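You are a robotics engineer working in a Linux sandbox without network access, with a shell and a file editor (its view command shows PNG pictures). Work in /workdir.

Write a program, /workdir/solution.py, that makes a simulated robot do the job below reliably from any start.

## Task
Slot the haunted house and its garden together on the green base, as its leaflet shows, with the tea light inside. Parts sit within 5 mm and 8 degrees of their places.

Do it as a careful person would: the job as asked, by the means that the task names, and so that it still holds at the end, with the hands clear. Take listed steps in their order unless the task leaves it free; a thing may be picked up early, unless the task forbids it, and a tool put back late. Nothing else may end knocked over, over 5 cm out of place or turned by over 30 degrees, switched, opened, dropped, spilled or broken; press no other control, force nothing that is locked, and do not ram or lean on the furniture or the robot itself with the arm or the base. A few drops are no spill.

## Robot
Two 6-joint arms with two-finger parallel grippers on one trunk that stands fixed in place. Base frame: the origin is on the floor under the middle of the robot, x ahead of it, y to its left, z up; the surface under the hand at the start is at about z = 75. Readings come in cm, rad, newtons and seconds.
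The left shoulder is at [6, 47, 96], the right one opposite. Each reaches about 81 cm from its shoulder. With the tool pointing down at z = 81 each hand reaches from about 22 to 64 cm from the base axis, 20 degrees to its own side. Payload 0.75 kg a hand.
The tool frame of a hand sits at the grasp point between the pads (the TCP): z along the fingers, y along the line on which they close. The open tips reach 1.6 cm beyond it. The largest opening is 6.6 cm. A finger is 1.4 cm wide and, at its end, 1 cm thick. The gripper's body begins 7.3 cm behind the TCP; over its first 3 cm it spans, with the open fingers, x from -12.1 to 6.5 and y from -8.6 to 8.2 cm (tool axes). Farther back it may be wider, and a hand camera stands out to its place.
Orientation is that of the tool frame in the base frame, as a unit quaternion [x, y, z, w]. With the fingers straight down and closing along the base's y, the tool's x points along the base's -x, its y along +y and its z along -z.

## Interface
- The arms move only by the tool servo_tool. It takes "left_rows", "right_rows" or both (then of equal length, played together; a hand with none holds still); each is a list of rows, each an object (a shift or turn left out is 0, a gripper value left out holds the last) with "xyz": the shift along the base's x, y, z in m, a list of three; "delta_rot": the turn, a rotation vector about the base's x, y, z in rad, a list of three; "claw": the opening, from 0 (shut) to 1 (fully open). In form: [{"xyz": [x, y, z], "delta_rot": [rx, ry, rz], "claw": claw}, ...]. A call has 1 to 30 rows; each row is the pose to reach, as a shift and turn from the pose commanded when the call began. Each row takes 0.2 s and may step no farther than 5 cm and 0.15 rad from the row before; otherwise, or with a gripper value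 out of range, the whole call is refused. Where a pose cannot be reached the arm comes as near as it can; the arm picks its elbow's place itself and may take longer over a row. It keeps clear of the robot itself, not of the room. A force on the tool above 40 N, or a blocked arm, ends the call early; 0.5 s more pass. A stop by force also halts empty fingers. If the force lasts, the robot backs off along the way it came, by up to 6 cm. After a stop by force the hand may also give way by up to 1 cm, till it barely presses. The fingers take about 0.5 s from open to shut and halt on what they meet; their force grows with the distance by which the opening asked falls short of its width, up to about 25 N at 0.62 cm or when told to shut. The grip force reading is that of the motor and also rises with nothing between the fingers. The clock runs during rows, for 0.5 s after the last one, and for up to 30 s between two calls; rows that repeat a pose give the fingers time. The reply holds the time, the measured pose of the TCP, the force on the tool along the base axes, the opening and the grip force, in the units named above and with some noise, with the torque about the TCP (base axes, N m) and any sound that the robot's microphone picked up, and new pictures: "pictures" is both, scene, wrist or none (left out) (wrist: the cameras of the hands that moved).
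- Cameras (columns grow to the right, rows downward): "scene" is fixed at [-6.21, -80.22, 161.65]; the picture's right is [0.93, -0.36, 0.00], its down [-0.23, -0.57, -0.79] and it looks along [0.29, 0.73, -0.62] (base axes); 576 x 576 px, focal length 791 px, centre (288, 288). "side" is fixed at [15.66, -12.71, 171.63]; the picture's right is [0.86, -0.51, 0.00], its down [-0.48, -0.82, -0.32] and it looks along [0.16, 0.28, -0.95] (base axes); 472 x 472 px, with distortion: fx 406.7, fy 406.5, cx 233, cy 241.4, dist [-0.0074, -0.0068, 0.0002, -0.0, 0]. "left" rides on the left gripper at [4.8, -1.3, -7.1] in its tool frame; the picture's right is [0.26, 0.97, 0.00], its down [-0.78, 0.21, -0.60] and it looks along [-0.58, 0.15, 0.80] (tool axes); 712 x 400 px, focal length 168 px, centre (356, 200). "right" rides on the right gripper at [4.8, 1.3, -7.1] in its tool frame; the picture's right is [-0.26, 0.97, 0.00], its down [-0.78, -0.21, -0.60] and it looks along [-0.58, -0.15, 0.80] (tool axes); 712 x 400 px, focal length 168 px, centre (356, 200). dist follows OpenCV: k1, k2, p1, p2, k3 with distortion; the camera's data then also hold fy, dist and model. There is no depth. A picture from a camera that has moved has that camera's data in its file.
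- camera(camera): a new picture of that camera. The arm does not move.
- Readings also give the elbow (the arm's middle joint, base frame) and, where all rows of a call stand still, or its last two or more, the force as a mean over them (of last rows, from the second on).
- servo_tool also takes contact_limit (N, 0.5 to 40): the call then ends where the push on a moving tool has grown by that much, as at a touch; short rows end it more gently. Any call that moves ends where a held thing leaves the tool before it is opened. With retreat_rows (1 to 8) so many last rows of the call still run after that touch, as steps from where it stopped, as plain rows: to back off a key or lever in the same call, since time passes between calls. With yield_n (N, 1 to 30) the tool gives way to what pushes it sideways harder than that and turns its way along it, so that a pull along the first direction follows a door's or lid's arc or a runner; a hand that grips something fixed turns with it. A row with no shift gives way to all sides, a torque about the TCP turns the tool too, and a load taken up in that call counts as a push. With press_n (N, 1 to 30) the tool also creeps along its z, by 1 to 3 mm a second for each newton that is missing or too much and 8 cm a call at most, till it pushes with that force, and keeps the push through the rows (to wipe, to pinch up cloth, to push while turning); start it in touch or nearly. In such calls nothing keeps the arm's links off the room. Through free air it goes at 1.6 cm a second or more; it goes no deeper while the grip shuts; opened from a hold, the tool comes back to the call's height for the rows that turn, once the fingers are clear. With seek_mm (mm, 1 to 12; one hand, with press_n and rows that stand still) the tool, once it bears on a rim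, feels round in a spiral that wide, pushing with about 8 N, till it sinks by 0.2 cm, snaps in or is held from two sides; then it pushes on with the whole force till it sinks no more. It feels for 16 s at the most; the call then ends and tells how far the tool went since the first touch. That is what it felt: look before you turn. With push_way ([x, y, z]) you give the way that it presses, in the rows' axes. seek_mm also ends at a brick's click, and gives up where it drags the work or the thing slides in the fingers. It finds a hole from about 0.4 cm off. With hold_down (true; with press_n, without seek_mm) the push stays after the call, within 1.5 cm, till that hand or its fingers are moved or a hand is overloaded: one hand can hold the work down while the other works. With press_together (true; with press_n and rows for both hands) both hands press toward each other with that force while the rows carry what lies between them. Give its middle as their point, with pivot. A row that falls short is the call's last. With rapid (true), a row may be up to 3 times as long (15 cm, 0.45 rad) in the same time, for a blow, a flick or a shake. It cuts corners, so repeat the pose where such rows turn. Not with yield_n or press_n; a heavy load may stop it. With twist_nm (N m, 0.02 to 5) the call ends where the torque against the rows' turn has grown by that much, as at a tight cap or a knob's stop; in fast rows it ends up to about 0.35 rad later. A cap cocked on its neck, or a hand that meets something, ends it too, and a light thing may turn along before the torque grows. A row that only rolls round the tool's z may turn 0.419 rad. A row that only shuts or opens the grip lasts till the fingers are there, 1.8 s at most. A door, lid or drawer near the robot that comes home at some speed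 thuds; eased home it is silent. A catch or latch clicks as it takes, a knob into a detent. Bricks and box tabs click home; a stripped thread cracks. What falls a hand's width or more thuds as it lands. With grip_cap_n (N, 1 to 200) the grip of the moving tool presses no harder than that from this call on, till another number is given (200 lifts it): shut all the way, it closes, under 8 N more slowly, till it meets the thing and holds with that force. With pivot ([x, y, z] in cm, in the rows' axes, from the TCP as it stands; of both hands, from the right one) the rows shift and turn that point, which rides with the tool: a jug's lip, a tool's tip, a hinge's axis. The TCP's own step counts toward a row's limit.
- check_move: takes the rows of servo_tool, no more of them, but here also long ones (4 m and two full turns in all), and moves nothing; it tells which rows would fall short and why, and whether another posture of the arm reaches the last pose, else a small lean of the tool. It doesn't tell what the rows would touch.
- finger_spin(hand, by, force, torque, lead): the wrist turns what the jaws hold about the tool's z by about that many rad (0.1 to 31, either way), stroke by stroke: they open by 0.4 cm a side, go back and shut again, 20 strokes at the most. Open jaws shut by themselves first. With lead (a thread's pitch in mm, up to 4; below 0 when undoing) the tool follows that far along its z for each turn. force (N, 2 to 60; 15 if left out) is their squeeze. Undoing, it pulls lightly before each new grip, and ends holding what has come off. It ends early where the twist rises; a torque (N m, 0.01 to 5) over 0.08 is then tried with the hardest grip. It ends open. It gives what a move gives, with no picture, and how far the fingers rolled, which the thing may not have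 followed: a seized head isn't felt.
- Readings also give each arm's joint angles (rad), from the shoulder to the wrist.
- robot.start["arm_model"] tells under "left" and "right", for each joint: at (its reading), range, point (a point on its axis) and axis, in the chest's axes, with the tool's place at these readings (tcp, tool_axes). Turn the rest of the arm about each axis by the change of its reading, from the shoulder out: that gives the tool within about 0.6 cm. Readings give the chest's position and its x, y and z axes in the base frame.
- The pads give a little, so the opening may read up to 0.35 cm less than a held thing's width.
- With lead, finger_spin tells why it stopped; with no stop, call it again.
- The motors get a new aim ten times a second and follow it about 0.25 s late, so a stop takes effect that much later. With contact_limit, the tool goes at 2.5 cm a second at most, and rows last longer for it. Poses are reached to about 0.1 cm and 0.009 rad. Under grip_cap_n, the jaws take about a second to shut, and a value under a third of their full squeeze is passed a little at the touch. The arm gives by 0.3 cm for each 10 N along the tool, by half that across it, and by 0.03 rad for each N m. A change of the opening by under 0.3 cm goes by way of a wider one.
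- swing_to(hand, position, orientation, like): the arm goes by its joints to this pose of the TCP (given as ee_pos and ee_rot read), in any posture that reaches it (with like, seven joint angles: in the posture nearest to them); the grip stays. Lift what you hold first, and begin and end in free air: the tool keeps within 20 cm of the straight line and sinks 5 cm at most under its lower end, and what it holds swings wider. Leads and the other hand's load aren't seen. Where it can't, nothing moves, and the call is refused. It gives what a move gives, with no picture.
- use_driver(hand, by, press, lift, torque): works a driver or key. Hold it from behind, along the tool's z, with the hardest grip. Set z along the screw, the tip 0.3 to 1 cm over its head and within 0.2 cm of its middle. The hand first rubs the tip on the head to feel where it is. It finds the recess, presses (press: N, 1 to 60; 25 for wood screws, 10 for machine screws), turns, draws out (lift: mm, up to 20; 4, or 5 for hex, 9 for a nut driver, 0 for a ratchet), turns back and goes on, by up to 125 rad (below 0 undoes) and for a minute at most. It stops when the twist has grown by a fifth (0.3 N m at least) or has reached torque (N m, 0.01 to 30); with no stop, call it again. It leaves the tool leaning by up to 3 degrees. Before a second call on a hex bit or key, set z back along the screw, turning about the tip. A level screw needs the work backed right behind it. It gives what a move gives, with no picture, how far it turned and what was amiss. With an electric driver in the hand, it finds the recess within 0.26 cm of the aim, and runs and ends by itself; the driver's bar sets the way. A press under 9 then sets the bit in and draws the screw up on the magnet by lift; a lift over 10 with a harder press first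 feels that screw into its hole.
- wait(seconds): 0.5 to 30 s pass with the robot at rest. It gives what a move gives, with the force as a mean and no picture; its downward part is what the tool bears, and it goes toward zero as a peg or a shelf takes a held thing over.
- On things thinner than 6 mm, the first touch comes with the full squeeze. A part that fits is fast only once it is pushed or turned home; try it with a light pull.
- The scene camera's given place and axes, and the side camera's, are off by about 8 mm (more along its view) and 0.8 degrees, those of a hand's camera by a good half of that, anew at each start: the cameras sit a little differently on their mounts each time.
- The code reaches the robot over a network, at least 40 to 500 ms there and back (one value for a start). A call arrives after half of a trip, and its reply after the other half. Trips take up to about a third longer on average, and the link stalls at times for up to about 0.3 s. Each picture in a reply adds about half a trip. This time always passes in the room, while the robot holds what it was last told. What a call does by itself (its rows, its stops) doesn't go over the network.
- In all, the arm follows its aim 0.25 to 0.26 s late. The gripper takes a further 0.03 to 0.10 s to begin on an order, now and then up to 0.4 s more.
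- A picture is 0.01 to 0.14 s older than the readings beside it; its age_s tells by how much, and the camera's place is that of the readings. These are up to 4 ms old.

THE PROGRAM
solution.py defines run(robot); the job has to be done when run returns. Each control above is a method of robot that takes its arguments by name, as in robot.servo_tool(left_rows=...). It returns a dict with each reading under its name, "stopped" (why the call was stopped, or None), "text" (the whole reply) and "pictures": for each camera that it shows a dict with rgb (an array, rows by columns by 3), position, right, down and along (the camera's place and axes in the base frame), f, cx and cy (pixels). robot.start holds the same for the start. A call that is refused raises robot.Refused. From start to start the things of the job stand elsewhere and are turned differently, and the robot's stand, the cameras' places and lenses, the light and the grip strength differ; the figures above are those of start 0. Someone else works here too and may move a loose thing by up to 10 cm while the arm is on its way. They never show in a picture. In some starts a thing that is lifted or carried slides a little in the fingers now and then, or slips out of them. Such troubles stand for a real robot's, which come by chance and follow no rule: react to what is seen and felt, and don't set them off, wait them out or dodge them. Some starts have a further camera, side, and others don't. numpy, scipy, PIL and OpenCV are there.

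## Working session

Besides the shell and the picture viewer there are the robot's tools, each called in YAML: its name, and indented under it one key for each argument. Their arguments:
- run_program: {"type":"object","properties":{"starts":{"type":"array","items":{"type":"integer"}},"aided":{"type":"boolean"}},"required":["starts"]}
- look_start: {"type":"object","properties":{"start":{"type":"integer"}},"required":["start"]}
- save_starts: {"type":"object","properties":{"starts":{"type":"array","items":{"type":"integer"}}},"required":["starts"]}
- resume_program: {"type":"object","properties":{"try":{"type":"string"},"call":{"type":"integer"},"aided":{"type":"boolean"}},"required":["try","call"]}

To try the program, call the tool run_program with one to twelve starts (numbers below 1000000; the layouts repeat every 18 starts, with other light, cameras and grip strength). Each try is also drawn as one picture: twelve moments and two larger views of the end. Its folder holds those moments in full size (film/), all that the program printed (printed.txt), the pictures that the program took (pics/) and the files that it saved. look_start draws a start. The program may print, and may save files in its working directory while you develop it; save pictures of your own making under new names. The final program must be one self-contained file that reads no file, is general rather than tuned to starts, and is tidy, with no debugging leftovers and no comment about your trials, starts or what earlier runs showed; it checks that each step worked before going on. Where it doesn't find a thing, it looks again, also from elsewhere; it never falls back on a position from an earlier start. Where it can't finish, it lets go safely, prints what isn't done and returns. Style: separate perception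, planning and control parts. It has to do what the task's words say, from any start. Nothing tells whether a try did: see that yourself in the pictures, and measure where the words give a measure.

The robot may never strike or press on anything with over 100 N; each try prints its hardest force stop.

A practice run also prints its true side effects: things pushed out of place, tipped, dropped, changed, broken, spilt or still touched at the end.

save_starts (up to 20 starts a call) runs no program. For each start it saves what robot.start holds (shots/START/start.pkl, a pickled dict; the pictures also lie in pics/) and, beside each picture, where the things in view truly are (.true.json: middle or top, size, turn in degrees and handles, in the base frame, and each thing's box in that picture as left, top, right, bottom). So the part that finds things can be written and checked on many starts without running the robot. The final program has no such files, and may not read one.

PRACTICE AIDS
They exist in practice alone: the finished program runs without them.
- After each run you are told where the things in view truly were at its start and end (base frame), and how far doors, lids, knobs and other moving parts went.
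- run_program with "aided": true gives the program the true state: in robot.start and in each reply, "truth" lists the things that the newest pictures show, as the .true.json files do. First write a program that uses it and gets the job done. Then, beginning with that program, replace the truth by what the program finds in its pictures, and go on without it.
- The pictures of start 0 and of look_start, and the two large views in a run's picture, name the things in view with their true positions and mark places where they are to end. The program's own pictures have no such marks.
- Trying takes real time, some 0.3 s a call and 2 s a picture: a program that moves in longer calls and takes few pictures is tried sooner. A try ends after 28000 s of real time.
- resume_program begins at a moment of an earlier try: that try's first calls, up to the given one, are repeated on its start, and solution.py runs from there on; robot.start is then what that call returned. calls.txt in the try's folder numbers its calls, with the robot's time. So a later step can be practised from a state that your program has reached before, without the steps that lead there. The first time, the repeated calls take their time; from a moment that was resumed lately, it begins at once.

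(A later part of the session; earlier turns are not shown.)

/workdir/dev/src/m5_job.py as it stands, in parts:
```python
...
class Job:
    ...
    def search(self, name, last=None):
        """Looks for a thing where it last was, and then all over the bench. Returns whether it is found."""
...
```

```bash
cd /workdir; cat dev/src/m4*.py
```

```text
# ==================================================================================================
# Control
# ==================================================================================================

DEAD_BAND = np.array([4.6, 13.0, 6.2, 2.6, 2.3, 5.3]) / 1000
SCATTER = np.array([2.2, 2.5, 3.0, 2.2, 2.6, 3.2]) / 1000
ENCODER_STEP = 0.00153
ROW_SHIFT, ROW_TURN, ROWS_PER_CALL = 3.5, 0.125, 21


class Setback(Exception):
    """A step did not work out, and the part has to be looked at afresh."""


class Arms:
    """Moves the arms through joint angles, and takes up the play of each joint as it reverses.

    `aim` holds the readings at which an arm would rest if nothing touched it, and `play` how far each
    joint's command stands off that.
    """

    def __init__(self, robot, world):
        self.robot, self.world, self.reply = robot, world, robot.start
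        self.aim = dict(world.joints)
        self.play = {side: np.zeros(6) for side in SIDES}

    def _call(self, **arguments):
        try:
            self.reply = self.robot.servo_tool(**arguments)
        except self.robot.Refused as refusal:
            raise Setback(f"a move was refused ({refusal})") from refusal
        self.world.read(self.reply)
        return self.reply

    def pictures(self, sides):
        """Views of the hands' cameras, with the arms at rest."""
        reply = self._call(pictures="wrist", **{side + "_rows": [{"xyz": [0, 0, 0]}] for side in sides})
        self.world.age()
        return [View(self.world, side, reply["pictures"][side]) for side in sides]

    def grip(self, side, gap):
        self._call(**{side + "_rows": [{"xyz": [0, 0, 0], "claw": gap / MAX_GAP}] * 2})

    def _send(self, side, commands, gap=None, **options):
        """Plays commanded joints, from the present ones on. Returns whether nothing stopped the arm."""
        chain, tools = self.world.chains[side], []
        for last, command in zip(commands, commands[1:]):
            step = to_twist(inverse(chain.forward(last)) @ chain.forward(command))
            count = int(max(np.linalg.norm(step[:3]) / 4.2, np.linalg.norm(step[3:]) / 0.14)) + 1
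            tools += [chain.forward(joints) for joints in np.linspace(last, command, count + 1)[1:]]
        origin = chain.forward(commands[0])
        for first in range(0, len(tools), ROWS_PER_CALL):
            batch = tools[first:first + ROWS_PER_CALL]
            rows = [{"xyz": list((tool - origin)[:3, 3] / 100),
                     "delta_rot": list(to_twist(tool @ inverse(origin))[3:])} for tool in batch]
            if gap is not None:
                rows[0]["claw"] = gap / MAX_GAP
            if self._call(**{side + "_rows": rows}, **options)["stopped"]:
                return False
            origin = batch[-1]
        return True

    def follow(self, side, path, gap=None, pressing=False, **options):
        """Takes an arm through true joints, one for each row. Returns whether nothing stopped it.

        When pressing, the arm is taken to stand off its aim by contact rather than by friction.
        """
        before, play = self.world.joints[side], self.play[side]
        aim = self.aim[side] if pressing else before
        commands = [aim + play]
        for joints in path - self.world.error(side):
            moving = np.abs(joints - aim) > 0.45 * ENCODER_STEP
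            play = np.where(moving, np.sign(joints - aim) * DEAD_BAND, play)
            aim = np.where(moving, joints, aim)
            commands.append(aim + play)
        done = self._send(side, commands, gap, **options)
        after = self.world.joints[side]
        if not pressing:
            stuck = np.abs(after - before) < 1.5 * ENCODER_STEP
            play = np.where(stuck, np.clip(commands[-1] - after, -DEAD_BAND, DEAD_BAND), play)
        self.aim[side] = aim if pressing and done else after
        self.play[side] = play if done else np.zeros(6)
        return done

    def relax(self, side):
        """Takes the push off an arm, so that nothing springs when the fingers open."""
        self._send(side, [self.aim[side] + self.play[side], self.world.joints[side]])
        self.aim[side], self.play[side] = self.world.joints[side], np.zeros(6)

    def travel(self, side, stations, gap=None):
        """Goes through stations in joint space at an even pace, and ends gently."""
        chain, last, path = self.world.chains[side], self.world.true_joints(side), []
        for station in stations:
            tools = [chain.forward(joints) for joints in np.linspace(last, station, 25)]
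            steps = np.array([to_twist(inverse(first) @ second) for first, second in zip(tools, tools[1:])])
            rows = 24 * (np.linalg.norm(steps.reshape(-1, 2, 3), axis=2) / [ROW_SHIFT, ROW_TURN]).max()
            if rows > 0.02:
                path += list(np.linspace(last, station, int(rows) + 2)[1:])
            last = station
        path = path or [last]
        if len(path) > 2:
            path.insert(-1, 0.3 * path[-2] + 0.7 * path[-1])
        return self.follow(side, path, gap) and np.linalg.norm(self.miss(side, chain.forward(last))[:3]) < 3

    def line(self, side, tool, pace=1.0, pressing=False, **options):
        """Moves the tool straight to a pose, by `pace` cm a row."""
        chain = self.world.chains[side]
        start = chain.forward(self.aim[side] + self.world.error(side)) if pressing else self.world.frame(side)
        step = to_twist(inverse(start) @ tool)
        count = int(max(np.linalg.norm(step[:3]) / pace, np.linalg.norm(step[3:]) / 0.06)) + 1
        path = [chain.solve(start @ from_twist(step * share)) for share in np.linspace(0, 1, count + 1)[1:]]
        return all(joints is not None for joints in path) and self.follow(side, path, None, pressing, **options)

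    def miss(self, side, tool, about=np.eye(4)):
        """The twist that is left to a tool pose, in a frame that rides with the tool."""
        return to_twist(inverse(self.world.frame(side) @ about) @ tool @ about)

    def dip(self, side, depth, **options):
        """Lowers the tool by the shoulder alone, so that no other joint adds its scatter."""
        return self.follow(side, [self.world.chains[side].swung(self.world.true_joints(side), -depth)], **options)

    def _correction(self, side, miss, effect):
        """The turns that best remove a miss, given that each joint that moves adds some scatter."""
        options = []
        for chosen in itertools.product((0, 1), repeat=6):
            used = effect * chosen
            turns = np.linalg.solve(used.T @ used + np.eye(6) / 0.15 ** 2, used.T @ miss)
            scatter = SCATTER * np.where(turns * self.play[side] < 0, 1.4, 1)
            options.append((((used @ turns - miss) ** 2).sum() + ((used * scatter) ** 2).sum(), turns))
        return min(options, key=lambda option: option[0])[1]

    def settle(self, side, tool, about, tolerance, tries=4, dipping=False):
        """Corrects by the joint readings. Returns the miss that is left, in units of the tolerance.

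        Before dipping, a miss along the arc of the shoulder counts by its height alone.
        """
        world = self.world
        for attempt in range(tries + 1):
            miss, scale = self.miss(side, tool, about), np.diag(1 / tolerance)
            effect = adjoint(inverse(world.frame(side) @ about)) @ world.chains[side].twists(world.true_joints(side))
            if dipping:
                scale[:, 2] -= (np.arange(6) != 2) * effect[:, 1] / effect[2, 1] / tolerance
            left = np.abs(scale @ miss).max()
            if left < 1 or attempt == tries:
                return left
            if np.linalg.norm(miss[:3]) > 0.8 or np.linalg.norm(miss[3:]) > 0.1:
                self.line(side, tool, 0.7)
            else:
                turns = self._correction(side, scale @ miss, scale @ effect)
                if not turns.any():
                    return left
                self.follow(side, [world.true_joints(side) + turns])
```

```bash
cd /workdir; cat dev/src/m5*.py
```

```text
# ==================================================================================================
# The job
# ==================================================================================================

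LEAFLET_BY_RACK = pose(15.8, 24.1, -BOARD)
PUMPKINS = ("first pumpkin", "second pumpkin")
LOOSE = ("roof", "tea light", *PUMPKINS)
ATTEMPTS = 8

AT_TIPS = pose(*TIP)
GRASP_TOLERANCE = spread((0.2, 0.12, 0.15), (1.5, 3, 1.5))
PLATE_TOLERANCE = spread((0.07, 0.12, 0.22), (1.2, 1.5, 1.0))
ROUND_TOLERANCE = spread((0.08, 0.08, 0.22), (2.5, 2.5, 30))
HOVER = 0.5


def deviation(name, first, second):
    """The distance in cm and the angle in degrees between two poses of a part, apart from its symmetry."""
    shape = SHAPES[name]
    distance = np.linalg.norm(apply(first, shape.centre) - apply(second, shape.centre))
    if shape.round:
        return distance, angle_between(first[:3, 2], second[:3, 2])
    return distance, min(np.degrees(np.linalg.norm(to_twist(inverse(first @ spin) @ second)[3:]))
                         for spin in spins(name))


class Job:
    """Puts the kit together, part by part, and checks each move in the pictures of both hands."""

    def __init__(self, robot):
        self.world = World(robot.start)
        self.arms = Arms(robot, self.world)
        self.views, self.sightings = [], {}
        self.stations, self.failed = {name: [] for name in SHAPES}, []

    # ---- Looking -----------------------------------------------------------------------------

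    def look(self, *sides, focus=None):
        """Takes pictures and updates the world from them, also for what was moved, the part in focus last."""
        world = self.world
        self.views, self.sightings = self.arms.pictures(sides), {name: [] for name in [*SHAPES, *SIDES]}
        for view in self.views:
            track(world, view, view.side)
        if "base" in world.local:
            self.sightings["base"] = track_base(world, self.views)
        for view in self.views:
            for name in [*world.things(), other(view.side)]:
                if name not in (focus, "base") and world.parent.get(name) not in SIDES:
                    self.sightings[name].append(track(world, view, name))
        for name in ("base", *LOOSE):
            seen = pooled(self.sightings[name])
            if seen.amount > 12 * SHAPES[name].radius and seen.share < 0.33 and world.parent[name] is None:
                find(world, self.views, name, world.centre(name), least=CLEAR)
        if focus:
            self.sightings[focus] = [track(world, view, focus) for view in self.views]

    def confirm(self, name):
        """Whether the newest views show a thing. One that they don't show clearly is sought in them anew."""
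        world, sightings = self.world, self.sightings[name]
        if any(sighting.clear for sighting in sightings):
            return True
        least = max([0.45] + [sighting.share for sighting in sightings if sighting])
        guess = world.parent[name], world.local[name]
        return find(world, self.views, name, world.centre(name), [guess], least) or any(sightings)

    def look_at_load(self, name, *sides):
        """Measures how a part sits in the fingers."""
        self.check_load(name)
        self.look(*sides)
        return measure_grip(self.world, self.views, name)

    def overhead(self, side, x, y, height=104.0):
        """Takes a hand high above a spot, or as near to it as the arm reaches."""
        chain, spot = self.world.chains[side], np.array([x, y, height])
        while (joints := reachable(chain, moved(HAND_DOWN, spot))) is None:
            spot += 0.08 * (chain.forward(parking(chain))[:3, 3] - spot)
        self.go(side, joints, MAX_GAP)

    def survey(self):
        """Finds the boards, the leaflet and the loose parts, and calibrates the arms on the way."""
        world, views = self.world, []
        for spots in (((31, 26), (31, -16)), ((44, 24), (46, -14)), ((38, 12), (36, -28)), ((30, 40), (36, -4))):
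            for side, spot in reversed(list(zip(SIDES, spots))):
                self.overhead(side, *spot)
            self.look(*SIDES)
            views += self.views
            for name in BOARDS:
                if name not in world.local:
                    find(world, views[-4:], name)
            if all(name in world.local for name in BOARDS) and len(views) > 2:
                break
        else:
            raise Setback("the base and the racks were not all found")
        world.put("leaflet", None, world.frame("garden rack") @ LEAFLET_BY_RACK, spread((0.5, 0.5, 0.05), (0.1, 0.3, 0.7)))
        for view in views:
            track(world, view, "leaflet")
        for name in LOOSE:
            find(world, views[-4:], name)
        for name in LOOSE:
            if name not in world.local and not find(world, self.views, name):
                self.search(name)

    def inspect(self, name, spot, closely):
        """Looks at a spot from two sides with a free hand, and searches it or all in view for a thing."""
        world, views = self.world, []
        free = [side for side in SIDES if not world.held(side)]
        distances = (15, 19, 26) if closely and SHAPES[name].radius < 4 else (24, 29)
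        for side in sorted(free * 2, key=lambda side: np.linalg.norm(world.chains[side].shoulder - spot)):
            taken = [world.frame(eye(view.side), view)[:3, 3] for view in views]
            if len(views) < 2 and (joints := search_viewpoint(world, side, spot, taken, distances)) is not None:
                self.go(side, joints, MAX_GAP)
                self.look(side)
                views += self.views
        guesses = [(world.parent[name], world.local[name])] if name in world.local else []
        guesses += [*self.stations[name][-2:], *([RACKED[name]] if name in RACKED else [])]
        return bool(views) and find(world, views, name, spot if closely else None, guesses)

    def search(self, name, last=None):
        """Looks for a thing where it last was, and then all over the bench. Returns whether it is found."""
        world = self.world
        spots = [apply(world.frame(board), (x, y, 0)) for board, x, y in (
            ("base", 12, 2), ("garden rack", -12, 0), ("garden rack", 9, -8), ("garden rack", 12, 12),
            ("garden rack", -8, -10), ("wall rack", 9, -6), ("base", -6, 0), ("wall rack", -9, 0))]
        if last is not None:
            if self.inspect(name, last, True):
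                return True
            spots.sort(key=lambda spot: np.linalg.norm((spot - last)[:2]))
        return any(self.inspect(name, spot, False) for spot in spots)

    # ---- Moving ------------------------------------------------------------------------------

    def go(self, side, joints, gap=None):
        """Takes an arm through free air to these joints; the other arm makes way if it has to."""
        world = self.world
        if joints is None:
            raise Setback("the place is out of reach")
        traveller = Traveller(world, side, gap)
        unhindered = Traveller(world, side, gap, with_other_arm=False).clearance(joints)
        stations = traveller.route(joints) if traveller.clearance(joints) >= min(unhindered, FREE) else None
        if stations is None:
            self.park(other(side))
            stations = Traveller(world, side, gap).route(joints)
        if stations is None or not self.arms.travel(side, stations, gap):
            raise Setback("the arm did not get through")

    def park(self, side):
        stations = Traveller(self.world, side).route(parking(self.world.chains[side]))
        if stations is None or not self.arms.travel(side, stations):
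            raise Setback("the arm could not make way")

    def make_room(self, side, tool):
        """Sends the other arm off if it is near a pose that this one is about to take."""
        world, joints = self.world, self.world.chains[side].solve(tool)
        if joints is None:
            raise Setback("the place is out of reach")
        obstacles = Obstacles(world.supposing(side, joints), other(side))
        if obstacles.clearance(world.true_joints(other(side)), world.gaps[other(side)]) < FREE - 0.5:
            self.park(other(side))

    def withdraw(self, side, least=0.0, slanting=False):
        """Lifts a hand into free air, straight up or slanting away from what is near."""
        world = self.world
        start, traveller = world.frame(side), Traveller(world, side, with_other_arm=False)
        joints = traveller.free_above(start, least, traveller.slant(start) if slanting else 0)
        if joints is not None:
            top = world.chains[side].forward(joints)
            if top[2, 3] - start[2, 3] > 0.2:
                self.arms.line(side, top)

    def in_fingers(self, name):
        world = self.world
        return world.parent[name] in SIDES and world.gaps[world.parent[name]] > max(SHAPES[name].width - 0.9, 0.07)

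    def check_load(self, name):
        if not self.in_fingers(name):
            raise Setback("it is not in the fingers")

    # ---- Taking ------------------------------------------------------------------------------

    def take(self, name, transfer):
        """Brings the fingers round a part, shuts them and lifts it clear."""
        world, arms, side = self.world, self.arms, transfer.side
        source, centre = world.frame(name), world.centre(name)
        planned = transfer.source @ transfer.grip

        def tool():
            if SHAPES[name].round:
                return moved(planned, world.centre(name) - centre)
            return world.frame(name) @ inverse(source) @ planned

        def watch_part():
            if world.parent[name] is None:
                lay(world, name, world.frame(name), 0.2, 2)
            self.look(side, focus=name)
            if not self.confirm(name):
                raise Setback("it is not where it was")
            distance, angle = deviation(name, world.frame(name), source)
            if distance > 1.0 or angle > 14:
                raise Setback("it lies otherwise than it did")

        self.make_room(side, planned)
        self.go(side, Traveller(world, side, opening(name), False).free_above(planned, 2), opening(name))
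        watch_part()
        top = apply(world.frame(name), SHAPES[name].corners)[:, 2].max() - apply(tool(), TIP)[2]
        arms.settle(side, moved(tool(), (top + 0.6) * UP), AT_TIPS, 2 * GRASP_TOLERANCE, 3)
        if not arms.line(side, tool(), 0.5, contact_limit=15):
            raise Setback("the fingers met something")
        if world.parent[name] is None:
            watch_part()
        if arms.settle(side, tool(), AT_TIPS, GRASP_TOLERANCE) > 3:
            raise Setback("the fingers did not get round it")
        self.stations[name].append((world.parent[name], world.local[name]))
        arms.grip(side, 0)
        self.enter_grip(name, side)
        self.check_load(name)
        arms.line(side, moved(world.frame(side), 1.6 * UP), 0.4)
        self.withdraw(side)

    def enter_grip(self, name, side):
        """Notes that the fingers hold a part, which they have drawn into their middle."""
        world = self.world
        world.attach(name, side)
        middle = SHAPES[name].centre if SHAPES[name].round else pinch_frame(world, name)[:3, 3] * [0, 1, 1]
        world.local[name] = moved(world.local[name], [0, -apply(world.local[name], middle)[1], 0])
        world.loosen(name, spread((0.1, 0.04, 0.1), (1.5, 3, 1.5)), pinch_frame(world, name))

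    # ---- Putting -----------------------------------------------------------------------------

    def put(self, name, side, place):
        """Carries the held part to a place, lines it up, lowers it in and lets it go."""
        world, arms = self.world, self.arms
        traveller, clear, slant = Traveller(world, side, with_other_arm=False), place.entry + 1.0, 0

        def tool(height):
            shift = height * UP + max(height - clear, 0) * slant
            return moved(place.frame(world), shift) @ inverse(world.local[name])

        slant = traveller.slant(tool(clear))
        self.make_room(side, tool(0))
        self.go(side, traveller.free_above(tool(clear), 1, slant))
        self.check_load(name)
        self.watch(name, side, [tool(place.entry + HOVER), tool(0)])
        for attempt in range(4):
            self.line_up(name, side, place, tool)
            self.lower(name, side, place, (0.85 if place.final else 0.4) + 0.3 * attempt)
            if self.sits(name, side, place):
                return self.release(name, side, place)
            arms.relax(side)
            arms.line(side, moved(world.frame(side), (clear - self.height(name, place)) * UP), 0.5)
        raise Setback("it does not go in")

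    def watch(self, name, side, tools):
        """Brings the other hand's camera to where it sees a held part at the first of these tool poses."""
        world, helper = self.world, other(side)
        postures = [world.chains[side].solve(tool) for tool in tools]
        if any(joints is None for joints in postures):
            raise Setback("the place is out of reach")
        twins, obstacles = [world.supposing(side, joints) for joints in postures], Obstacles(world, helper)
        for twin in twins:
            obstacles.add_arm(twin, side)
        for joints in best_viewpoints(twins[0], helper, name, obstacles)[:4]:
            stations = Traveller(world, helper, MAX_GAP).route(joints)
            if stations is not None and self.arms.travel(helper, stations, MAX_GAP):
                return
        self.park(helper)

    def height(self, name, place):
        return self.world.frame(name)[2, 3] - place.frame(self.world)[2, 3]

    def line_up(self, name, side, place, tool):
        """Brings the part to just above its entry, by turns of looking and correcting."""
        world, arms, shape, chain = self.world, self.arms, SHAPES[name], self.world.chains[side]
        tolerance = (ROUND_TOLERANCE if shape.round else PLATE_TOLERANCE) * (1 if place.entry else 2)
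        board, before = "base" if place.final else place.parent, place.frame(world)
        for attempt in range(5):
            if not self.look_at_load(name, *([side] if attempt % 2 else [other(side), side])) and attempt > 1:
                raise Setback("it is not seen in the fingers")
            if not self.confirm(board):
                self.search(board, world.centre(board))
            if np.linalg.norm((place.frame(world) - before)[:3, 3]) > 1.5:
                raise Setback("its place has moved")
            if (entering := chain.solve(tool(place.entry))) is None:
                raise Setback("the place is out of reach")
            aim, foot = chain.forward(chain.swung(entering, HOVER)), world.local[name] @ pose(z=shape.foot[1])
            miss = arms.miss(side, aim, foot)
            if np.linalg.norm(miss[:2]) > 0.7 or np.abs(miss / tolerance)[3:].max() > 4:
                arms.settle(side, tool(max(self.height(name, place), place.entry + 1.0)), foot, 3 * tolerance, 2)
            if arms.settle(side, aim, foot, tolerance, 5, place.entry > 0) < 1.5 and np.abs(miss / tolerance).max() < 4:
                return

    def lower(self, name, side, place, push):
        """Lowers the part straight down till it goes no further, aiming `push` cm beyond where it is."""
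        for _ in range(3):
            above = self.height(name, place) - place.entry
            if above < 0.2 or not self.arms.dip(side, above + 0.2, contact_limit=8):
                break
        start, top = self.world.frame(side), self.height(name, place)
        height = aimed = top
        while aimed > -push:
            guided = 1.2 < height < place.entry - 0.7
            aimed = max(height - (min(2.5, height - 0.3) if guided else max(push, 0.85)), -push)
            free = self.arms.line(side, moved(start, (aimed - top) * UP), 0.4, True, contact_limit=5 + 12 * push)
            self.check_load(name)
            before, height = height, self.height(name, place)
            if not free or before - height < 0.12:
                return

    def sits(self, name, side, place):
        """Whether the held part is home. The push may have shifted the base a little."""
        world = self.world
        world.loosen("base", spread((0.05, 0.05, 0.005), (0.01, 0.01, 0.2)))
        self.look_at_load(name, other(side), side)
        distance, angle = deviation(name, world.frame(name), place.frame(world))
        return self.height(name, place) < 0.3 and distance < 0.65 and angle < (14 if SHAPES[name].round else 8)

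    def release(self, name, side, place):
        """Opens the fingers, draws them off and checks that the part stays."""
        world, arms = self.world, self.arms
        board = "base" if place.final else place.parent
        seat = world.within(place.parent, board) @ place.local
        self.stations[name].append((board, seat))
        arms.relax(side)
        arms.grip(side, opening(name, releasing=True))
        world.put(name, board, seat, spread(0.15, 4 if SHAPES[name].round else 2))
        self.withdraw(side, 1.0, slanting=True)
        self.look(other(side), side, focus=name)
        if not self.confirm(name):
            raise Setback("it did not stay where it was put")
        if place.final and self.in_place(name):
            world.put(name, board, seat, SEATED)

    # ---- The steps ---------------------------------------------------------------------------

    def in_place(self, name):
        if name not in self.world.local or self.world.parent[name] in SIDES:
            return False
        distance, angle = deviation(name, self.world.within(name, "base"), STEPS[name])
        return distance < 0.42 and angle < 7

    def advance(self, name, aside=False):
        """Moves a part one leg on: to its place, to where it can be gripped anew, or aside."""
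        world = self.world
        if world.parent[name] not in SIDES:
            transfer = plan_transfer(world, name, self.failed, aside and built_up(world, name))
            if transfer is None:
                raise Setback("no grip was found for it")
            self.failed.append((transfer.side, transfer.grip))
            self.take(name, transfer)
        self.look_at_load(name, world.parent[name])
        transfer = plan_transfer(world, name, (), aside and built_up(world, name))
        if transfer is None:
            raise Setback("no way was found to put it down")
        self.put(name, transfer.side, transfer.place)
        self.failed.clear()

    def recover(self, name):
        """Lifts the hands clear and finds out where a part is. Returns whether that is known."""
        world, last = self.world, None
        held = name in world.local and self.in_fingers(name)
        if name in world.local:
            last = world.centre(name)
            if world.parent[name] in SIDES and not held:
                last[2] = ground(world, last)[0]
                world.forget(name)
        for side in SIDES:
            self.withdraw(side)
        return held or self.search(name, last) or self.search(name)

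    def fit(self, name, unsure=False, aside=False):
        """Takes a part to its place or aside, and starts afresh after a setback. Returns whether it got there."""
        self.failed.clear()
        for _ in range(ATTEMPTS):
            try:
                if (unsure or name not in self.world.local or name in PUMPKINS) and not self.recover(name):
                    print(f"{name}: it was not found")
                    break
                if not self.in_place(name):
                    self.advance(name, aside)
                if aside or self.in_place(name):
                    return True
                unsure = False
            except Setback as setback:
                print(f"{name}: {setback}")
                unsure = True
        self.let_go(name)
        return False

    def review(self, names):
        """Looks at the house from several sides. Returns those of the parts that don't show in their places."""
        world, sightings, taken = self.world, {name: [] for name in names}, []
        for side in SIDES * 2:
            joints = search_viewpoint(world, side, apply(world.frame("base"), (0, 0, 5)), taken, (22, 27))
            if joints is not None:
                self.go(side, joints, MAX_GAP)
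                self.look(side)
                taken.append(world.frame(eye(side))[:3, 3])
                for name in names:
                    sightings[name] += self.sightings[name]
        return [name for name in names if name != "tea light" and not any(sightings[name])]

    def pair_pumpkins(self):
        """Gives the left hole to the pumpkin that lies nearer to the left arm."""
        world = self.world
        if all(name in world.local for name in PUMPKINS):
            first, second = (np.linalg.norm(world.centre(name) - world.chains["left"].shoulder) for name in PUMPKINS)
            if second < first:
                world.swap(*PUMPKINS)

    def let_go(self, name):
        """Sets a part that is still held down on a free spot."""
        world, arms = self.world, self.arms
        if name in world.local and (side := world.parent[name]) in SIDES:
            with contextlib.suppress(Setback):
                for place in spare_ground(world, name, most=1)[:1]:
                    spot = moved(world.frame(side), place.frame(world)[:3, 3] - world.frame(name)[:3, 3])
                    self.go(side, Traveller(world, side, with_other_arm=False).free_above(spot, 2))
            lowest = apply(world.frame(name), SHAPES[name].corners)[:, 2].min()
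            arms.line(side, moved(world.frame(side), (TABLE_Z - lowest) * UP), 0.5, contact_limit=8)
            arms.grip(side, opening(name, releasing=True))
            world.attach(name, None)
            self.withdraw(side, 1.0)

    def run(self):
        world, done = self.world, []
        try:
            self.survey()
            self.pair_pumpkins()
            for name in PUMPKINS:
                if name in world.local and hemmed_in(world, name):
                    self.fit(name, aside=True)
            for name in STEPS:
                if NEEDS.get(name) in (None, *done) and self.fit(name):
                    done.append(name)
            for name in self.review(done):
                print(f"{name}: it does not show in its place")
                done.remove(name)
                if NEEDS.get(name) in (None, *done) and self.fit(name, unsure=True):
                    done.append(name)
            for side in SIDES:
                self.park(side)
        except Setback as setback:
            print(setback)
        left = [name for name in STEPS if name not in done]
        print("Not done: " + ", ".join(left) if left else "All parts are in their places.")


def run(robot):
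    Job(robot).run()
```

```bash
cd /workdir; cat dev/hooks.py dev/devblock.py dev/build.py dev/ed.py; cat dev/fake.py
```

```text
_wrap(Job, 'take', lambda s, n, t: f"{n} {t.side} lean {angle_between((t.source @ t.grip)[:3,2], -UP):.0f} pinch {apply(t.grip, TIP)} at {t.source[:3,3]} tilt {angle_between(t.source[:3,2], UP):.0f} -> {t.place.parent} {t.place.final}")
_wrap(Job, 'put', lambda s, n, side, p: f"{n} {side} {p.parent} {p.final} {p.local[:3,3]}")
_wrap(Job, 'sits', None, lambda s, r, n, side, p: f"{r} h {s.height(n, p):.2f} {np.array(deviation(n, s.world.frame(n), p.frame(s.world)))}")
_wrap(Job, 'search', lambda s, *a: a)
_wrap(Job, 'survey', lambda s: '', lambda s, r: '\n'.join(f"{n} {_rel(s.world.frame(n))}" for n in s.world.things() if n not in RACKED) + f"\n{ {k: np.degrees(v) for k, v in s.world.offset.items()} }")
_wrap(Job, 'park', lambda s, a: a)
_wrap(Arms, 'grip', None, lambda s, r, side, gap: f"{gap:.2f} gap {s.world.gaps[side]} force {s.reply[side + '_gripper_force']}")
_settle0 = Arms.settle
def _settle(s, side, tool, about, *a, **k):
    n = _S['n']; r = _settle0(s, side, tool, about, *a, **k); m = s.miss(side, tool, about)
    say(f"    settle {_S['n'] - n} calls -> {r:.1f} {m[:3]} {np.degrees(m[3:])}"); return r
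Arms.settle = _settle
_line0 = Arms.line
def _line(s, side, tool, *b, **k):
    a = s.world.frame(side); r = _line0(s, side, tool, *b, **k)
    if k or not r: say(f"    line {r} asked {tool[:3,3] - a[:3,3]} got {s.world.frame(side)[:3,3] - a[:3,3]} force {s.reply[side + '_wrist_force']} gap {s.world.gaps[side]}")
    return r
Arms.line = _line
_wrap(Job, 'review', lambda s, n: '', lambda s, r, n: r)
_dip0 = Arms.dip
def _dip(s, side, depth, **k):
    a = s.world.frame(side); r = _dip0(s, side, depth, **k)
    say(f"    dip {r} asked {depth:.2f} got {s.world.frame(side)[:3,3] - a[:3,3]} force {s.reply[side + '_wrist_force']}")
    return r
Arms.dip = _dip


# ---- development hooks ----
import os, pickle, time, json, traceback
np.set_printoptions(precision=2, suppress=True, linewidth=200)
_CFG = json.load(open('/workdir/dev/cfg.json'))
_S = dict(n=0, t=0, log=[], looks=[], truth=None, cpu=0)
def say(*a): print(f"[{_S['n']} {_S['t']:.0f}s]", *a, flush=True)
class _Robot:
    def __init__(s, robot): s.r = robot; s.start = robot.start; s.Refused = robot.Refused
    def __getattr__(s, name):
        def call(**k):
            rep = getattr(s.r, name)(**k); _S['n'] += 1; _S['t'] = rep.get('time_s', _S['t'])
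            if rep.get('truth'): _S['truth'] = rep['truth']
            _S['log'].append(dict(n=_S['n'], name=name, args=k, **{a: b for a, b in rep.items() if a != 'pictures'}))
            if rep.get('stopped'): say('   STOP', str(rep['stopped'])[:110])
            t = rep.get('text', '')
            for line in t.split('\n'):
                if 'sound' in line.lower() or 'short' in line.lower() or 'heard' in line.lower(): say('   TEXT', line[:200])
            return rep
        return call
def _snap(w):
    return {k: copy.copy(v) for k, v in w.__dict__.items() if k != 'chains'}
_track0 = track
def track(world, view, name):
    r = _track0(world, view, name)
    view.__dict__.setdefault('seen', {})[name] = (round(float(r.amount)), round(float(r.share), 2))
    return r
_best0 = track_best
def track_best(world, views, name, *a):
    r = _best0(world, views, name, *a)
    for v, s in zip(views, r): v.__dict__.setdefault('seen', {})[name] = (round(float(s.amount)), round(float(s.share), 2))
    return r
_pictures0 = Arms.pictures
def _pictures(self, sides):
    views = _pictures0(self, sides)
    _S['looks'].append(dict(n=_S['n'], before=_snap(self.world), views=[(v.side, cv2.imencode('.png', self.reply['pictures'][v.side]['rgb'])[1]) for v in views], truth=self.reply.get('truth')))
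    return views
Arms.pictures = _pictures
def _rel(T): return f"{T[:3,3]} {np.degrees(to_twist(T)[3:])}"
def _logged(f, held):
    def g(self, *a, **k):
        _S['depth'] = _S.get('depth', 0) + 1
        try: r = f(self, *a, **k)
        finally: _S['depth'] -= 1
        if _S['depth'] or not _S['looks']: return r
        w = self.world; L = _S['looks'][-1]; focus = a[0] if held else k.get('focus')
        L.update(after=_snap(w), focus=focus, seen=[dict(v.seen) for v in self.views])
        with open('looks.pkl', 'ab') as o: pickle.dump(L, o)
        _S['looks'].clear()
        msg = ' | '.join(f"{v.side[0]}: base {v.seen.get('base')}" + (f" F {v.seen.get(focus)}" if focus else '') for v in self.views)
        if focus and focus in w.local:
            msg += f"  in base {_rel(w.within(focus, 'base'))}"
            if w.parent[focus] in SIDES: msg += f" tip {pinch_frame(w, focus)[:3,3]} lean {angle_between(w.local[focus][:3,2], -UP):.0f} {r}"
        bad = [(v.side[0], n, s) for v in self.views for n, s in v.seen.items() if s[0] > 35 and s[1] < 0.35 and n != focus]
        say('   look', msg, bad or '')
        return r
    return g
Job.look = _logged(Job.look, False); Job.look_at_load = _logged(Job.look_at_load, True)
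_find0 = find
def find(world, views, name, *a, **k):
    t = time.process_time(); r = _find0(world, views, name, *a, **k)
    say('   find', name, len(views), r, f"{world.parent[name]} {_rel(world.frame(name))} tilt {angle_between(world.frame(name)[:3,2], UP):.0f}" if r else '', f"{time.process_time() - t:.1f}s")
    return r
def _wrap(cls, name, show=lambda *a, **k: '', after=None):
    f = getattr(cls, name, None)
    if f is None: return
    def g(self, *a, **k):
        if show: say(name, show(self, *a, **k))
        r = f(self, *a, **k)
        if after: say(' ', name, '->', after(self, r, *a, **k))
        return r
    setattr(cls, name, g)
exec(open('/workdir/dev/hooks.py').read())
def run(robot):
    R = _Robot(robot); job = Job(R); steps = list(STEPS); t0 = time.process_time()
    fit0 = job.fit
    def fit(name, *a, **k):
        if _CFG.get('only') and name not in _CFG['only']: return job.in_place(name)
        if _CFG.get('state') and job.in_place(name) and not k.get('unsure'): return True
        pickle.dump(dict(world=_snap(job.world), aim=job.arms.aim, play=job.arms.play, extra={k: v for k, v in job.__dict__.items() if k not in ('world', 'arms', 'views', 'sightings', 'fit', 'survey', 'pair_pumpkins')}), open(f"state_{_S['n']}.pkl", 'wb'))
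        say('=====', name, k or ''); return fit0(name, *a, **k)
    job.fit = fit
    if _CFG.get('state'):
        st = pickle.load(open(_CFG['state'], 'rb')); job.world.__dict__.update(st['world']); job.world.read(robot.start)
        job.arms.aim, job.arms.play = st['aim'], st['play']; job.__dict__.update(st['extra']); job.survey = job.pair_pumpkins = lambda: None; globals()['hemmed_in'] = lambda *a: False
        _S['n'] = int(_CFG['state'].split('_')[-1][:-4])
    try: job.run()
    except Exception: traceback.print_exc(file=__import__('sys').stdout)
    finally:
        pickle.dump(_S['log'], open('log.pkl', 'wb')); say('cpu', time.process_time() - t0)
        pickle.dump(_snap(job.world), open('end.pkl', 'wb'))
"""build.py [dev] [only=a,b] [state=path]"""
import glob,sys,json
src=''.join(open(f).read() for f in sorted(glob.glob('/workdir/dev/src/m*.py')))
cfg=dict(a.split('=') for a in sys.argv[1:] if '=' in a)
if 'only' in cfg: cfg['only']=cfg['only'].split(',')
if 'dev' in sys.argv:
    src+=open('/workdir/dev/devblock.py').read().replace("json.load(open('/workdir/dev/cfg.json'))",repr(cfg)).replace("exec(open('/workdir/dev/hooks.py').read())",open('/workdir/dev/hooks.py').read())
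compile(src,'solution.py','exec');open('/workdir/solution.py','w').write(src);print(len(src.split('\n')),'lines',cfg)
def sub(f,a,b,n=1):
    import glob
    p=glob.glob('/workdir/dev/src/'+f+'*')[0] if not f.startswith('/') else f;s=open(p).read();assert s.count(a)>=1,(f,a);assert n!=1 or s.count(a)==1,(f,a,s.count(a));open(p,'w').write(s.replace(a,b))
def between(f,a,b,new):
    import glob
    p=glob.glob('/workdir/dev/src/'+f+'*')[0];s=open(p).read();assert s.count(a)==1,(a,s.count(a));i=s.index(a);j=s.index(b,i+1) if b else len(s);open(p,'w').write(s[:i]+new+s[j:])
"""kinematic stand-in: no pictures; the world is its own truth"""
import sys;sys.path.insert(0,'dev')
import eng
from eng import *
from truth import truth
model=pickle.load(open('runs/006_start6/log.pkl','rb'))[0]['arm_model']
class Fake:
    class Refused(Exception): pass
    def __init__(s,k):
        s.start=pickle.load(open(f'shots/{k}/start.pkl','rb'));s.start['arm_model']=model
        s.ch={a:Chain(model[a],np.array([0,0,96.])) for a in SIDES}
        s.q={a:np.array(s.start[a+'_joint angles'])[Chain.JOINTS] for a in SIDES};s.c={a:s.q[a].copy() for a in SIDES}
        s.gap={a:6.6 for a in SIDES};s.calls=0;s.rows=0;s.pics=0;s.job=None;s.minclear=9;s.floor=None
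    def servo_tool(s,pictures=None,contact_limit=None,**rows):
        s.calls+=1;w=s.job.world
        for key,rs in rows.items():
            a=key[:-5];T0=s.ch[a].forward(s.c[a]);last=T0;assert 1<=len(rs)<=30;s.rows+=len(rs)
            for r in rs:
                T=moved(T0,100*np.array(r['xyz']));T[:3,:3]=Rotation.from_rotvec(r.get('delta_rot',[0,0,0])).as_matrix()@T0[:3,:3]
                st=to_twist(inverse(last)@T);assert np.linalg.norm(st[:3])<5 and np.linalg.norm(st[3:])<.15,st;last=T
                c=s.ch[a].solve(T);assert c is not None
                if np.abs(c-s.c[a]).max()>.5: print('   JUMP',a,c,s.c[a])
                s.c[a]=c;q=np.clip(s.q[a],c-DEAD_BAND,c+DEAD_BAND)
                n=w.held(a)
                if n and s.floor is not None and (z1:=(s.ch[a].forward(q)@w.local[n])[2,3])<s.floor-.05:
                    z0=(s.ch[a].forward(s.q[a])@w.local[n])[2,3];s.q[a]=s.q[a]+np.clip((z0-s.floor)/(z0-z1),0,1)*(q-s.q[a])
                else: s.q[a]=q
                if 'claw' in r: s.gap[a]=r['claw']*6.6 if r['claw']>0 else s.width
            if pictures: s.pics+=1
        rep={'stopped':None,'pictures':{a:None for a in SIDES}}
        for a in SIDES: rep[a+'_joint angles']=np.insert(s.q[a],2,0);rep[a+'_finger_gap']=s.gap[a]
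        return rep
def layout(k):
    T=truth(k);g=lambda n:[t for t in T if n in t['name']];L={}
    l=g('lawn')[0];L['base']=pose(*l['centre'][:2],76.5,yaw=l['yaw']+90)
    L['wall rack']=pose(g('rear')[0]['centre'][0]-10.5,g('rear')[0]['centre'][1],76.5);L['garden rack']=G=pose(g('moon')[0]['centre'][0]-8.8,g('moon')[0]['centre'][1],76.5)
    L['roof']=pose(l['centre'][0]+16,l['centre'][1]+4,75+EAVES,yaw=90+l['yaw']+90)
    L['tea light']=pose(G[0,3]+8,G[1,3]+15,75)
    for n,p in zip(('first pumpkin','second pumpkin'),sorted(g('pump'),key=lambda p:np.hypot(p['centre'][0]-6,p['centre'][1]-47))):
        tip=0 if p['tilt']<10 else 48 if p['tilt']<80 else 110
        L[n]=moved(resting(SHAPES[n],tip,p['yaw']),[*p['centre'][:2],75])
    return L
def layall(w,n,T):
    r=contents(w,n);lay(w,n,T)
    for p,pl in r.items(): w.put(p,n,pl,IN_SLOT)
def main(k):
    R=Fake(k);J=Job(R);R.job=J;L=layout(k);w=J.world
    eng.track=lambda *a:Sighting(50,1)
    def find(world,views,name,around=None,guesses=(),least=0):
        if name not in world.local: layall(world,name,L[name])
        return True
    eng.find=find
    put0=Job.put;take0=Job.take
    def put(name,side,place):
        R.floor=place.frame(w)[2,3];print(f'   put {name} {side}',place.parent,place.final,'' if place.final else place.local[:3,3])
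        try: put0(J,name,side,place)
        finally: R.floor=None
        L[name]=w.frame(name)
    def take(name,tr):
        R.width=SHAPES[name].width;T=tr.source@tr.grip
        print(f'   take {name} {tr.side} lean {angle_between(T[:3,2],-UP):.0f} stretch {stretch(w.chains[tr.side],T):.2f}',w.chains[tr.side].solve(T),'pinch',apply(tr.grip,TIP))
        take0(J,name,tr)
    J.put=put;J.take=take
    t=time.time();fit0=J.fit
    def fit(n,*a,**kw):
        t1=time.time();c=R.calls,R.rows,R.pics
        ok=fit0(n,*a,**kw);print(k,n,ok,'cpu %.1f'%(time.time()-t1),'calls',R.calls-c[0],'rows',R.rows-c[1],'pics',R.pics-c[2],flush=True)
        return ok
    J.fit=fit;J.run()
    print('TOTAL',k,time.time()-t,R.calls,R.rows,R.pics)
if __name__=='__main__':
    for k in sys.argv[1:]: main(int(k))
```

```bash
cd /workdir; cat > dev/i3.py <<'E'
import glob,re,sys,numpy as np,collections
num=r'-?\d+\.?\d*'
def vec(s): return np.array([float(x) for x in re.findall(num,s)])
R=collections.defaultdict(list)
for f in sorted(glob.glob(f'runs/{sys.argv[1]}/printed.txt')):
    seq=[];name=None
    for l in open(f):
        m=re.search(r'\] put (.*) (left|right) (\S+.*) (True|False) ',l)
        if m: name=m[1].replace('first ','').replace('second ','');fin=m[4]=='True';seq=[]
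        m=re.search(r'dip (True|False) asked (\S+) got \[(.*?)\] force \[(.*?)\]',l)
        if m: seq=[('d',-float(m[2]),vec(m[3])[2],vec(m[4])[2])]
        m=re.search(r'line (True|False) asked \[(.*?)\] got \[(.*?)\] force \[(.*?)\]',l)
        if m and seq: seq.append(('l',vec(m[2])[2],vec(m[3])[2],vec(m[4])[2]))
        m=re.search(r'sits -> (True|False) h (\S+)',l)
        if m:
            h=float(m[2]);out=[]
            for k,a,g,F in seq[::-1]: out.append((h,a,g,F));h-=g
            if fin: R[name].append((m[1],out[::-1]))
            seq=[]
for n in sys.argv[2].split(','):
    print(n)
    for ok,o in R[n][:int(sys.argv[3])]: print('  ',ok[0],' '.join(f'{h:.2f}({F:.0f})' for h,a,g,F in o))
E
python3 dev/i3.py '014*' 'door wall,side wall,roof,bat,tall tree,pumpkin,gate,tea light' 11
```

```text
door wall
   T 1.00(4) 0.13(4) 0.08(15)
   F 0.99(4) 0.99(15)
   T 0.99(1) 0.07(9) 0.02(19)
   T 1.03(2) 0.14(2) 0.03(16)
   T 0.80(2) 0.00(5) 0.00(14)
   T 0.99(0) 0.33(2) 0.01(7) 0.01(15)
   T 0.97(1) 0.30(1) 0.02(13) 0.02(14)
   T 0.68(1) 0.08(9) 0.02(19)
   T 1.13(1) 0.29(1) 0.10(12) 0.04(11)
   T 0.92(-0) 0.34(3) 0.02(13) 0.02(15)
   T 1.08(2) 0.13(3) 0.02(16)
side wall
   T 6.74(1) 5.99(2) 3.71(2) 1.57(2) 0.81(2) 0.32(2) 0.05(8) 0.05(10)
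   T 6.64(0) 5.82(1) 3.31(2) 0.92(2) 0.17(3) -0.07(11) -0.07(13)
   T 6.66(1) 6.05(2) 3.74(1) 1.60(3) 0.65(2) 0.05(2) 0.05(10)
   T 6.65(2) 5.82(1) 3.31(2) 0.87(2) 0.13(2) 0.02(16)
   F 6.81(2) 5.77(2) 3.42(1) 2.71(5)
   T 6.82(2) 5.67(1) 3.25(2) 0.84(2) 0.04(11) 0.04(20)
   T 6.41(1) 5.87(2) 3.74(2) 1.63(1) 0.59(2) 0.16(2) -0.01(7) -0.01(11)
   T 6.85(2) 6.03(2) 3.68(2) 1.36(0) 0.70(3) 0.10(3) 0.04(12)
   T 6.83(2) 6.02(2) 3.52(2) 1.07(2) 0.29(2) 0.05(14) -0.00(15)
   T 6.68(1) 5.79(2) 3.40(2) 1.01(1) 0.30(2) 0.05(11) 0.05(14)
   T 6.55(1) 5.89(2) 3.68(2) 1.49(2) 0.50(1) 0.04(3) 0.04(10)
roof
   T 1.53(0) 0.96(1) 0.35(2) 0.07(3) -0.06(9) 0.00(10)
   T 1.85(1) 1.03(1) 0.26(4) 0.06(14) 0.00(15)
   T 1.65(2) 0.99(1) 0.28(1) 0.01(10) 0.01(12)
   T 1.47(0) 0.95(1) 0.44(2) 0.08(3) -0.01(8)
   T 1.60(2) 0.66(2) 0.09(6) -0.00(11)
   T 1.64(1) 0.63(1) 0.03(6) -0.00(11)
   T 1.48(2) 0.62(2) 0.07(7) -0.02(15)
   T 1.72(1) 0.89(2) 0.22(4) 0.04(8) 0.04(7)
   T 1.57(1) 0.91(2) 0.20(5) 0.09(12)
   T 1.69(0) 0.87(1) 0.07(2) 0.01(9)
   T 1.87(2) 1.07(1) 0.35(1) 0.07(6) 0.05(7)
bat
   T 1.09(2) 0.33(2) 0.17(12) 0.16(13)
   T 1.60(-0) 1.04(1) 0.65(2) 0.27(2) 0.07(3) 0.06(6)
   T 1.58(2) 0.87(2) 0.29(2) 0.01(9) 0.09(9)
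   F 1.34(-1) 1.00(7) 1.04(9)
   T 1.83(2) 0.64(2) 0.04(8) 0.08(9)
   T 1.65(2) 1.06(2) 0.42(3) -0.06(5) -0.03(10)
   T 1.38(2) 0.38(1) -0.05(3) -0.01(6)
   F 1.34(-1) 0.86(0) 0.61(2) 0.60(2)
   T 1.47(0) 0.09(1) 0.04(9)
   T 1.73(2) 0.95(2) 0.18(2) 0.04(14) -0.01(14)
   T 1.69(0) 1.18(3) 0.82(2) 0.54(3) 0.23(2) 0.06(2) 0.09(5)
tall tree
   T 5.21(0) 4.48(2) 2.02(2) 0.53(1) 0.01(6) -0.00(13)
   T 5.01(1) 4.28(2) 1.77(1) 0.56(2) 0.01(8) 0.00(14)
   T 4.92(0) 4.28(1) 2.07(2) 0.64(2) 0.14(2) 0.01(12) 0.01(13)
   T 5.11(1) 4.40(2) 2.11(2) 0.48(2) 0.10(10) 0.05(14)
   T 5.16(2) 4.36(2) 1.79(1) 0.57(2) 0.09(10) 0.05(12)
   T 5.15(1) 4.32(1) 1.83(1) 0.29(2) 0.08(13) 0.06(15)
   F 5.69(2) 4.90(2) 3.34(11) 2.93(19) 2.93(21)
   T 5.17(0) 4.24(2) 1.91(2) 0.61(2) 0.33(9) 0.28(13)
   T 5.27(0) 4.55(2) 2.15(2) 0.62(1) 0.01(4) -0.04(12)
   F 5.88(3) 5.17(2) 4.38(2) 2.46(8) 1.34(7) 1.28(11)
   F 5.92(2) 4.92(2) 2.79(7) 1.49(4) 1.39(10) 1.34(10)
pumpkin
   T 0.49(2) 0.03(11) 0.03(20)
   T 0.85(2) 0.15(2) 0.02(10) 0.04(10)
   T 1.03(6) 0.26(11) -0.04(20) 0.00(18)
   F 0.77(2) 0.76(8)
   F 0.91(1) 0.69(7) 0.70(11)
   T 0.52(3) -0.04(8) 0.04(13)
   T 0.65(3) 0.12(15) -0.05(22) -0.04(22)
   T 0.98(2) 0.65(5) 0.03(5) 0.06(12)
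   F 0.92(2) 0.88(1)
   T 0.63(1) 0.09(16) 0.06(22)
   F 0.90(5) 0.82(13)
gate
   T 0.95(2) 0.72(5) 0.07(2) -0.00(9)
   T 1.05(2) 0.41(2) -0.03(6) -0.01(11)
   F 1.04(2) 0.64(8) 0.62(10)
   F 0.86(4) 0.93(13)
   T 0.99(1) -0.03(4) -0.06(12)
   T 0.67(2) -0.10(4) -0.07(10)
   T 0.77(2) 0.14(2) -0.23(4) -0.21(6)
   T 1.03(2) 0.26(2) 0.03(9) -0.06(9)
   T 0.47(2) 0.04(9) -0.01(9)
   T 0.85(1) 0.20(2) 0.00(7) -0.15(8)
   T 0.95(2) -0.06(4) -0.03(13)
tea light
   T 0.58(2) 0.01(8) 0.03(15)
   T 0.45(2) -0.02(8) -0.02(14)
   T 0.35(4) 0.15(10) -0.03(12) -0.03(14)
   T 0.27(3) 0.01(9) -0.00(12)
   T 0.37(2) 0.12(11) 0.03(14)
   T 0.25(2) -0.02(10) -0.01(13)
   T 0.27(3) 0.06(14) -0.02(16)
   T 0.63(1) 0.12(4) 0.07(12)
   T 0.44(2) 0.30(12) -0.04(12) -0.03(17)
   T 0.50(2) -0.01(8) 0.01(14)
   T 0.69(1) 0.09(9) -0.02(16)
```

```bash
cd /workdir; for r in 20 37; do grep -n -B6 -A3 "could not make way" runs/014_start$r/printed.txt | cut -c1-260; echo; done; echo; grep -h "TEXT" runs/01[34]*/printed.txt | sed 's/^\[[^]]*\] *//' | cut -c1-150 | sed 's/[0-9.]\+/N/g' | sort | uniq -c | sort -rn | head -20; for f in runs/01[34]*/printed.txt; do grep -B1 "sits -> True" $f | grep look | awk '{print $0}' | grep -c "False"; done | tr '\n' ' '
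```

```text
479-[596 1033s]    look r: base (214, 0.84) F (84, 0.76) | l: base (277, 0.89) F (81, 0.74)  in base [-7.42  7.81  0.06] [-0.11  0.26  0.24] 
480-[596 1033s] review 
481-[598 1037s]    look l: base (184, 0.84) 
482-[598 1037s] park left
483-[601 1043s]    look r: base (327, 0.87) 
484-[601 1043s] park right
485:the arm could not make way
486-All parts are in their places.
487-[602 1048s] cpu 132.68910609800002

648-[825 1371s]     settle 5 calls -> 1.4 [ 0.22 -0.12 -0.3 ] [3.   2.19 0.81]
649-[826 1372s]    look l: base (704, 0.82) F (63, 0.37)  in base [ -4.64 -10.98   1.61] [  46.31  -27.31 -113.48] tip [-0.03  0.14  0.03] lean 4 False [('l', 'tall tree', (329, 0.06))]
650-first pumpkin: it is not seen in the fingers
651-[828 1374s]    look l: base (705, 0.8) F (63, 0.4)  in base [ -4.74 -10.89   3.38] [  45.91  -26.86 -113.09] tip [-0.03  0.14  0.03] lean 4 False [('l', 'tall tree', (364, 0.04))]
652-[828 1374s] put first pumpkin left base False [ -4.73 -10.97   0.66]
653-[828 1374s] park right
654:first pumpkin: the arm could not make way
655-[829 1378s]    look l: base (694, 0.8) F (55, 0.46)  in base [ -4.52 -10.92   3.83] [  69.81  -39.5  -102.58] tip [ 0.19 -0.24  0.04] lean 25 True [('l', 'tall tree', (381, 0.04))]
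656-[829 1378s] put first pumpkin left base False [ -4.73 -10.97   0.66]
657-[832 1383s]    look r: base (339, 0.85) F (27, 0.45) | l: base (669, 0.86) F (61, 0.5)  in base [ -5.07 -11.07   4.03] [  49.97  -29.54 -111.8 ] tip [ 0.19 -0.26 -0.  ] lean 26 True [('r', 'tall tree', (78, 0.22)), ('l', 'tall tree', (305, 0.02))]
--
666-[840 1393s]   grip -> 3.86 gap 3.85 force 0.0
667-[842 1396s]    look r: base (340, 0.84) F (30, 0.66) | l: base (698, 0.86) F (52, 0.65)  in base [ -4.07 -11.09   0.75] [  49.03  -26.62 -111.  ] [('r', 'tall tree', (73, 0.21)), ('l', 'tall tree', (253, 0.02))]
668-[842 1396s] search ('first pumpkin', array([36.9 ,  1.  , 77.86]))
669-[844 1399s]    look l: base (540, 0.88) [('l', 'tall tree', (174, 0.02))]
670-[844 1399s] park right
671-[845 1402s]    TEXT right hand out of reach, approached as far as the arm can: row 6 (row 6: the arm would meet the other arm; short by 1.8 cm and 0.0 rad)
672:first pumpkin: the arm could not make way
673-[846 1405s] search ('first pumpkin', array([36.98,  0.99, 77.81]))
674-[848 1406s]    look l: base (544, 0.87) [('l', 'tall tree', (181, 0.03))]
675-[848 1406s] park right


     40 TEXT right hand out of reach, approached as far as the arm can: row N (row N: the arm would meet the robot's body; short by N cm and N rad)
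     24 TEXT left hand out of reach, approached as far as the arm can: row N (row N: the arm would meet the robot's body; short by N cm and N rad)
      6 TEXT left hand out of reach, approached as far as the arm can: row N (row N: the arm would meet the other arm; short by N cm and N rad)
      1 TEXT right hand out of reach, approached as far as the arm can: row N (row N: the arm would meet the other arm; short by N cm and N rad)
      1 TEXT right hand out of reach, approached as far as the arm can: row N (row N: joint N at its end (N is at the shoulder); short by N cm and N rad)
      1 TEXT left hand out of reach, approached as far as the arm can: row N (row N: the arm is stretched; short by N cm and N rad)
      1 TEXT left hand out of reach, approached as far as the arm can: row N (row N: joint N at its end (N is at the shoulder); short by N cm and N rad
      1 TEXT heard: thud, thud, thud
1 0 0 0 0 0 0 0 1 0 0 0 0 2 0 1 1 0 
```

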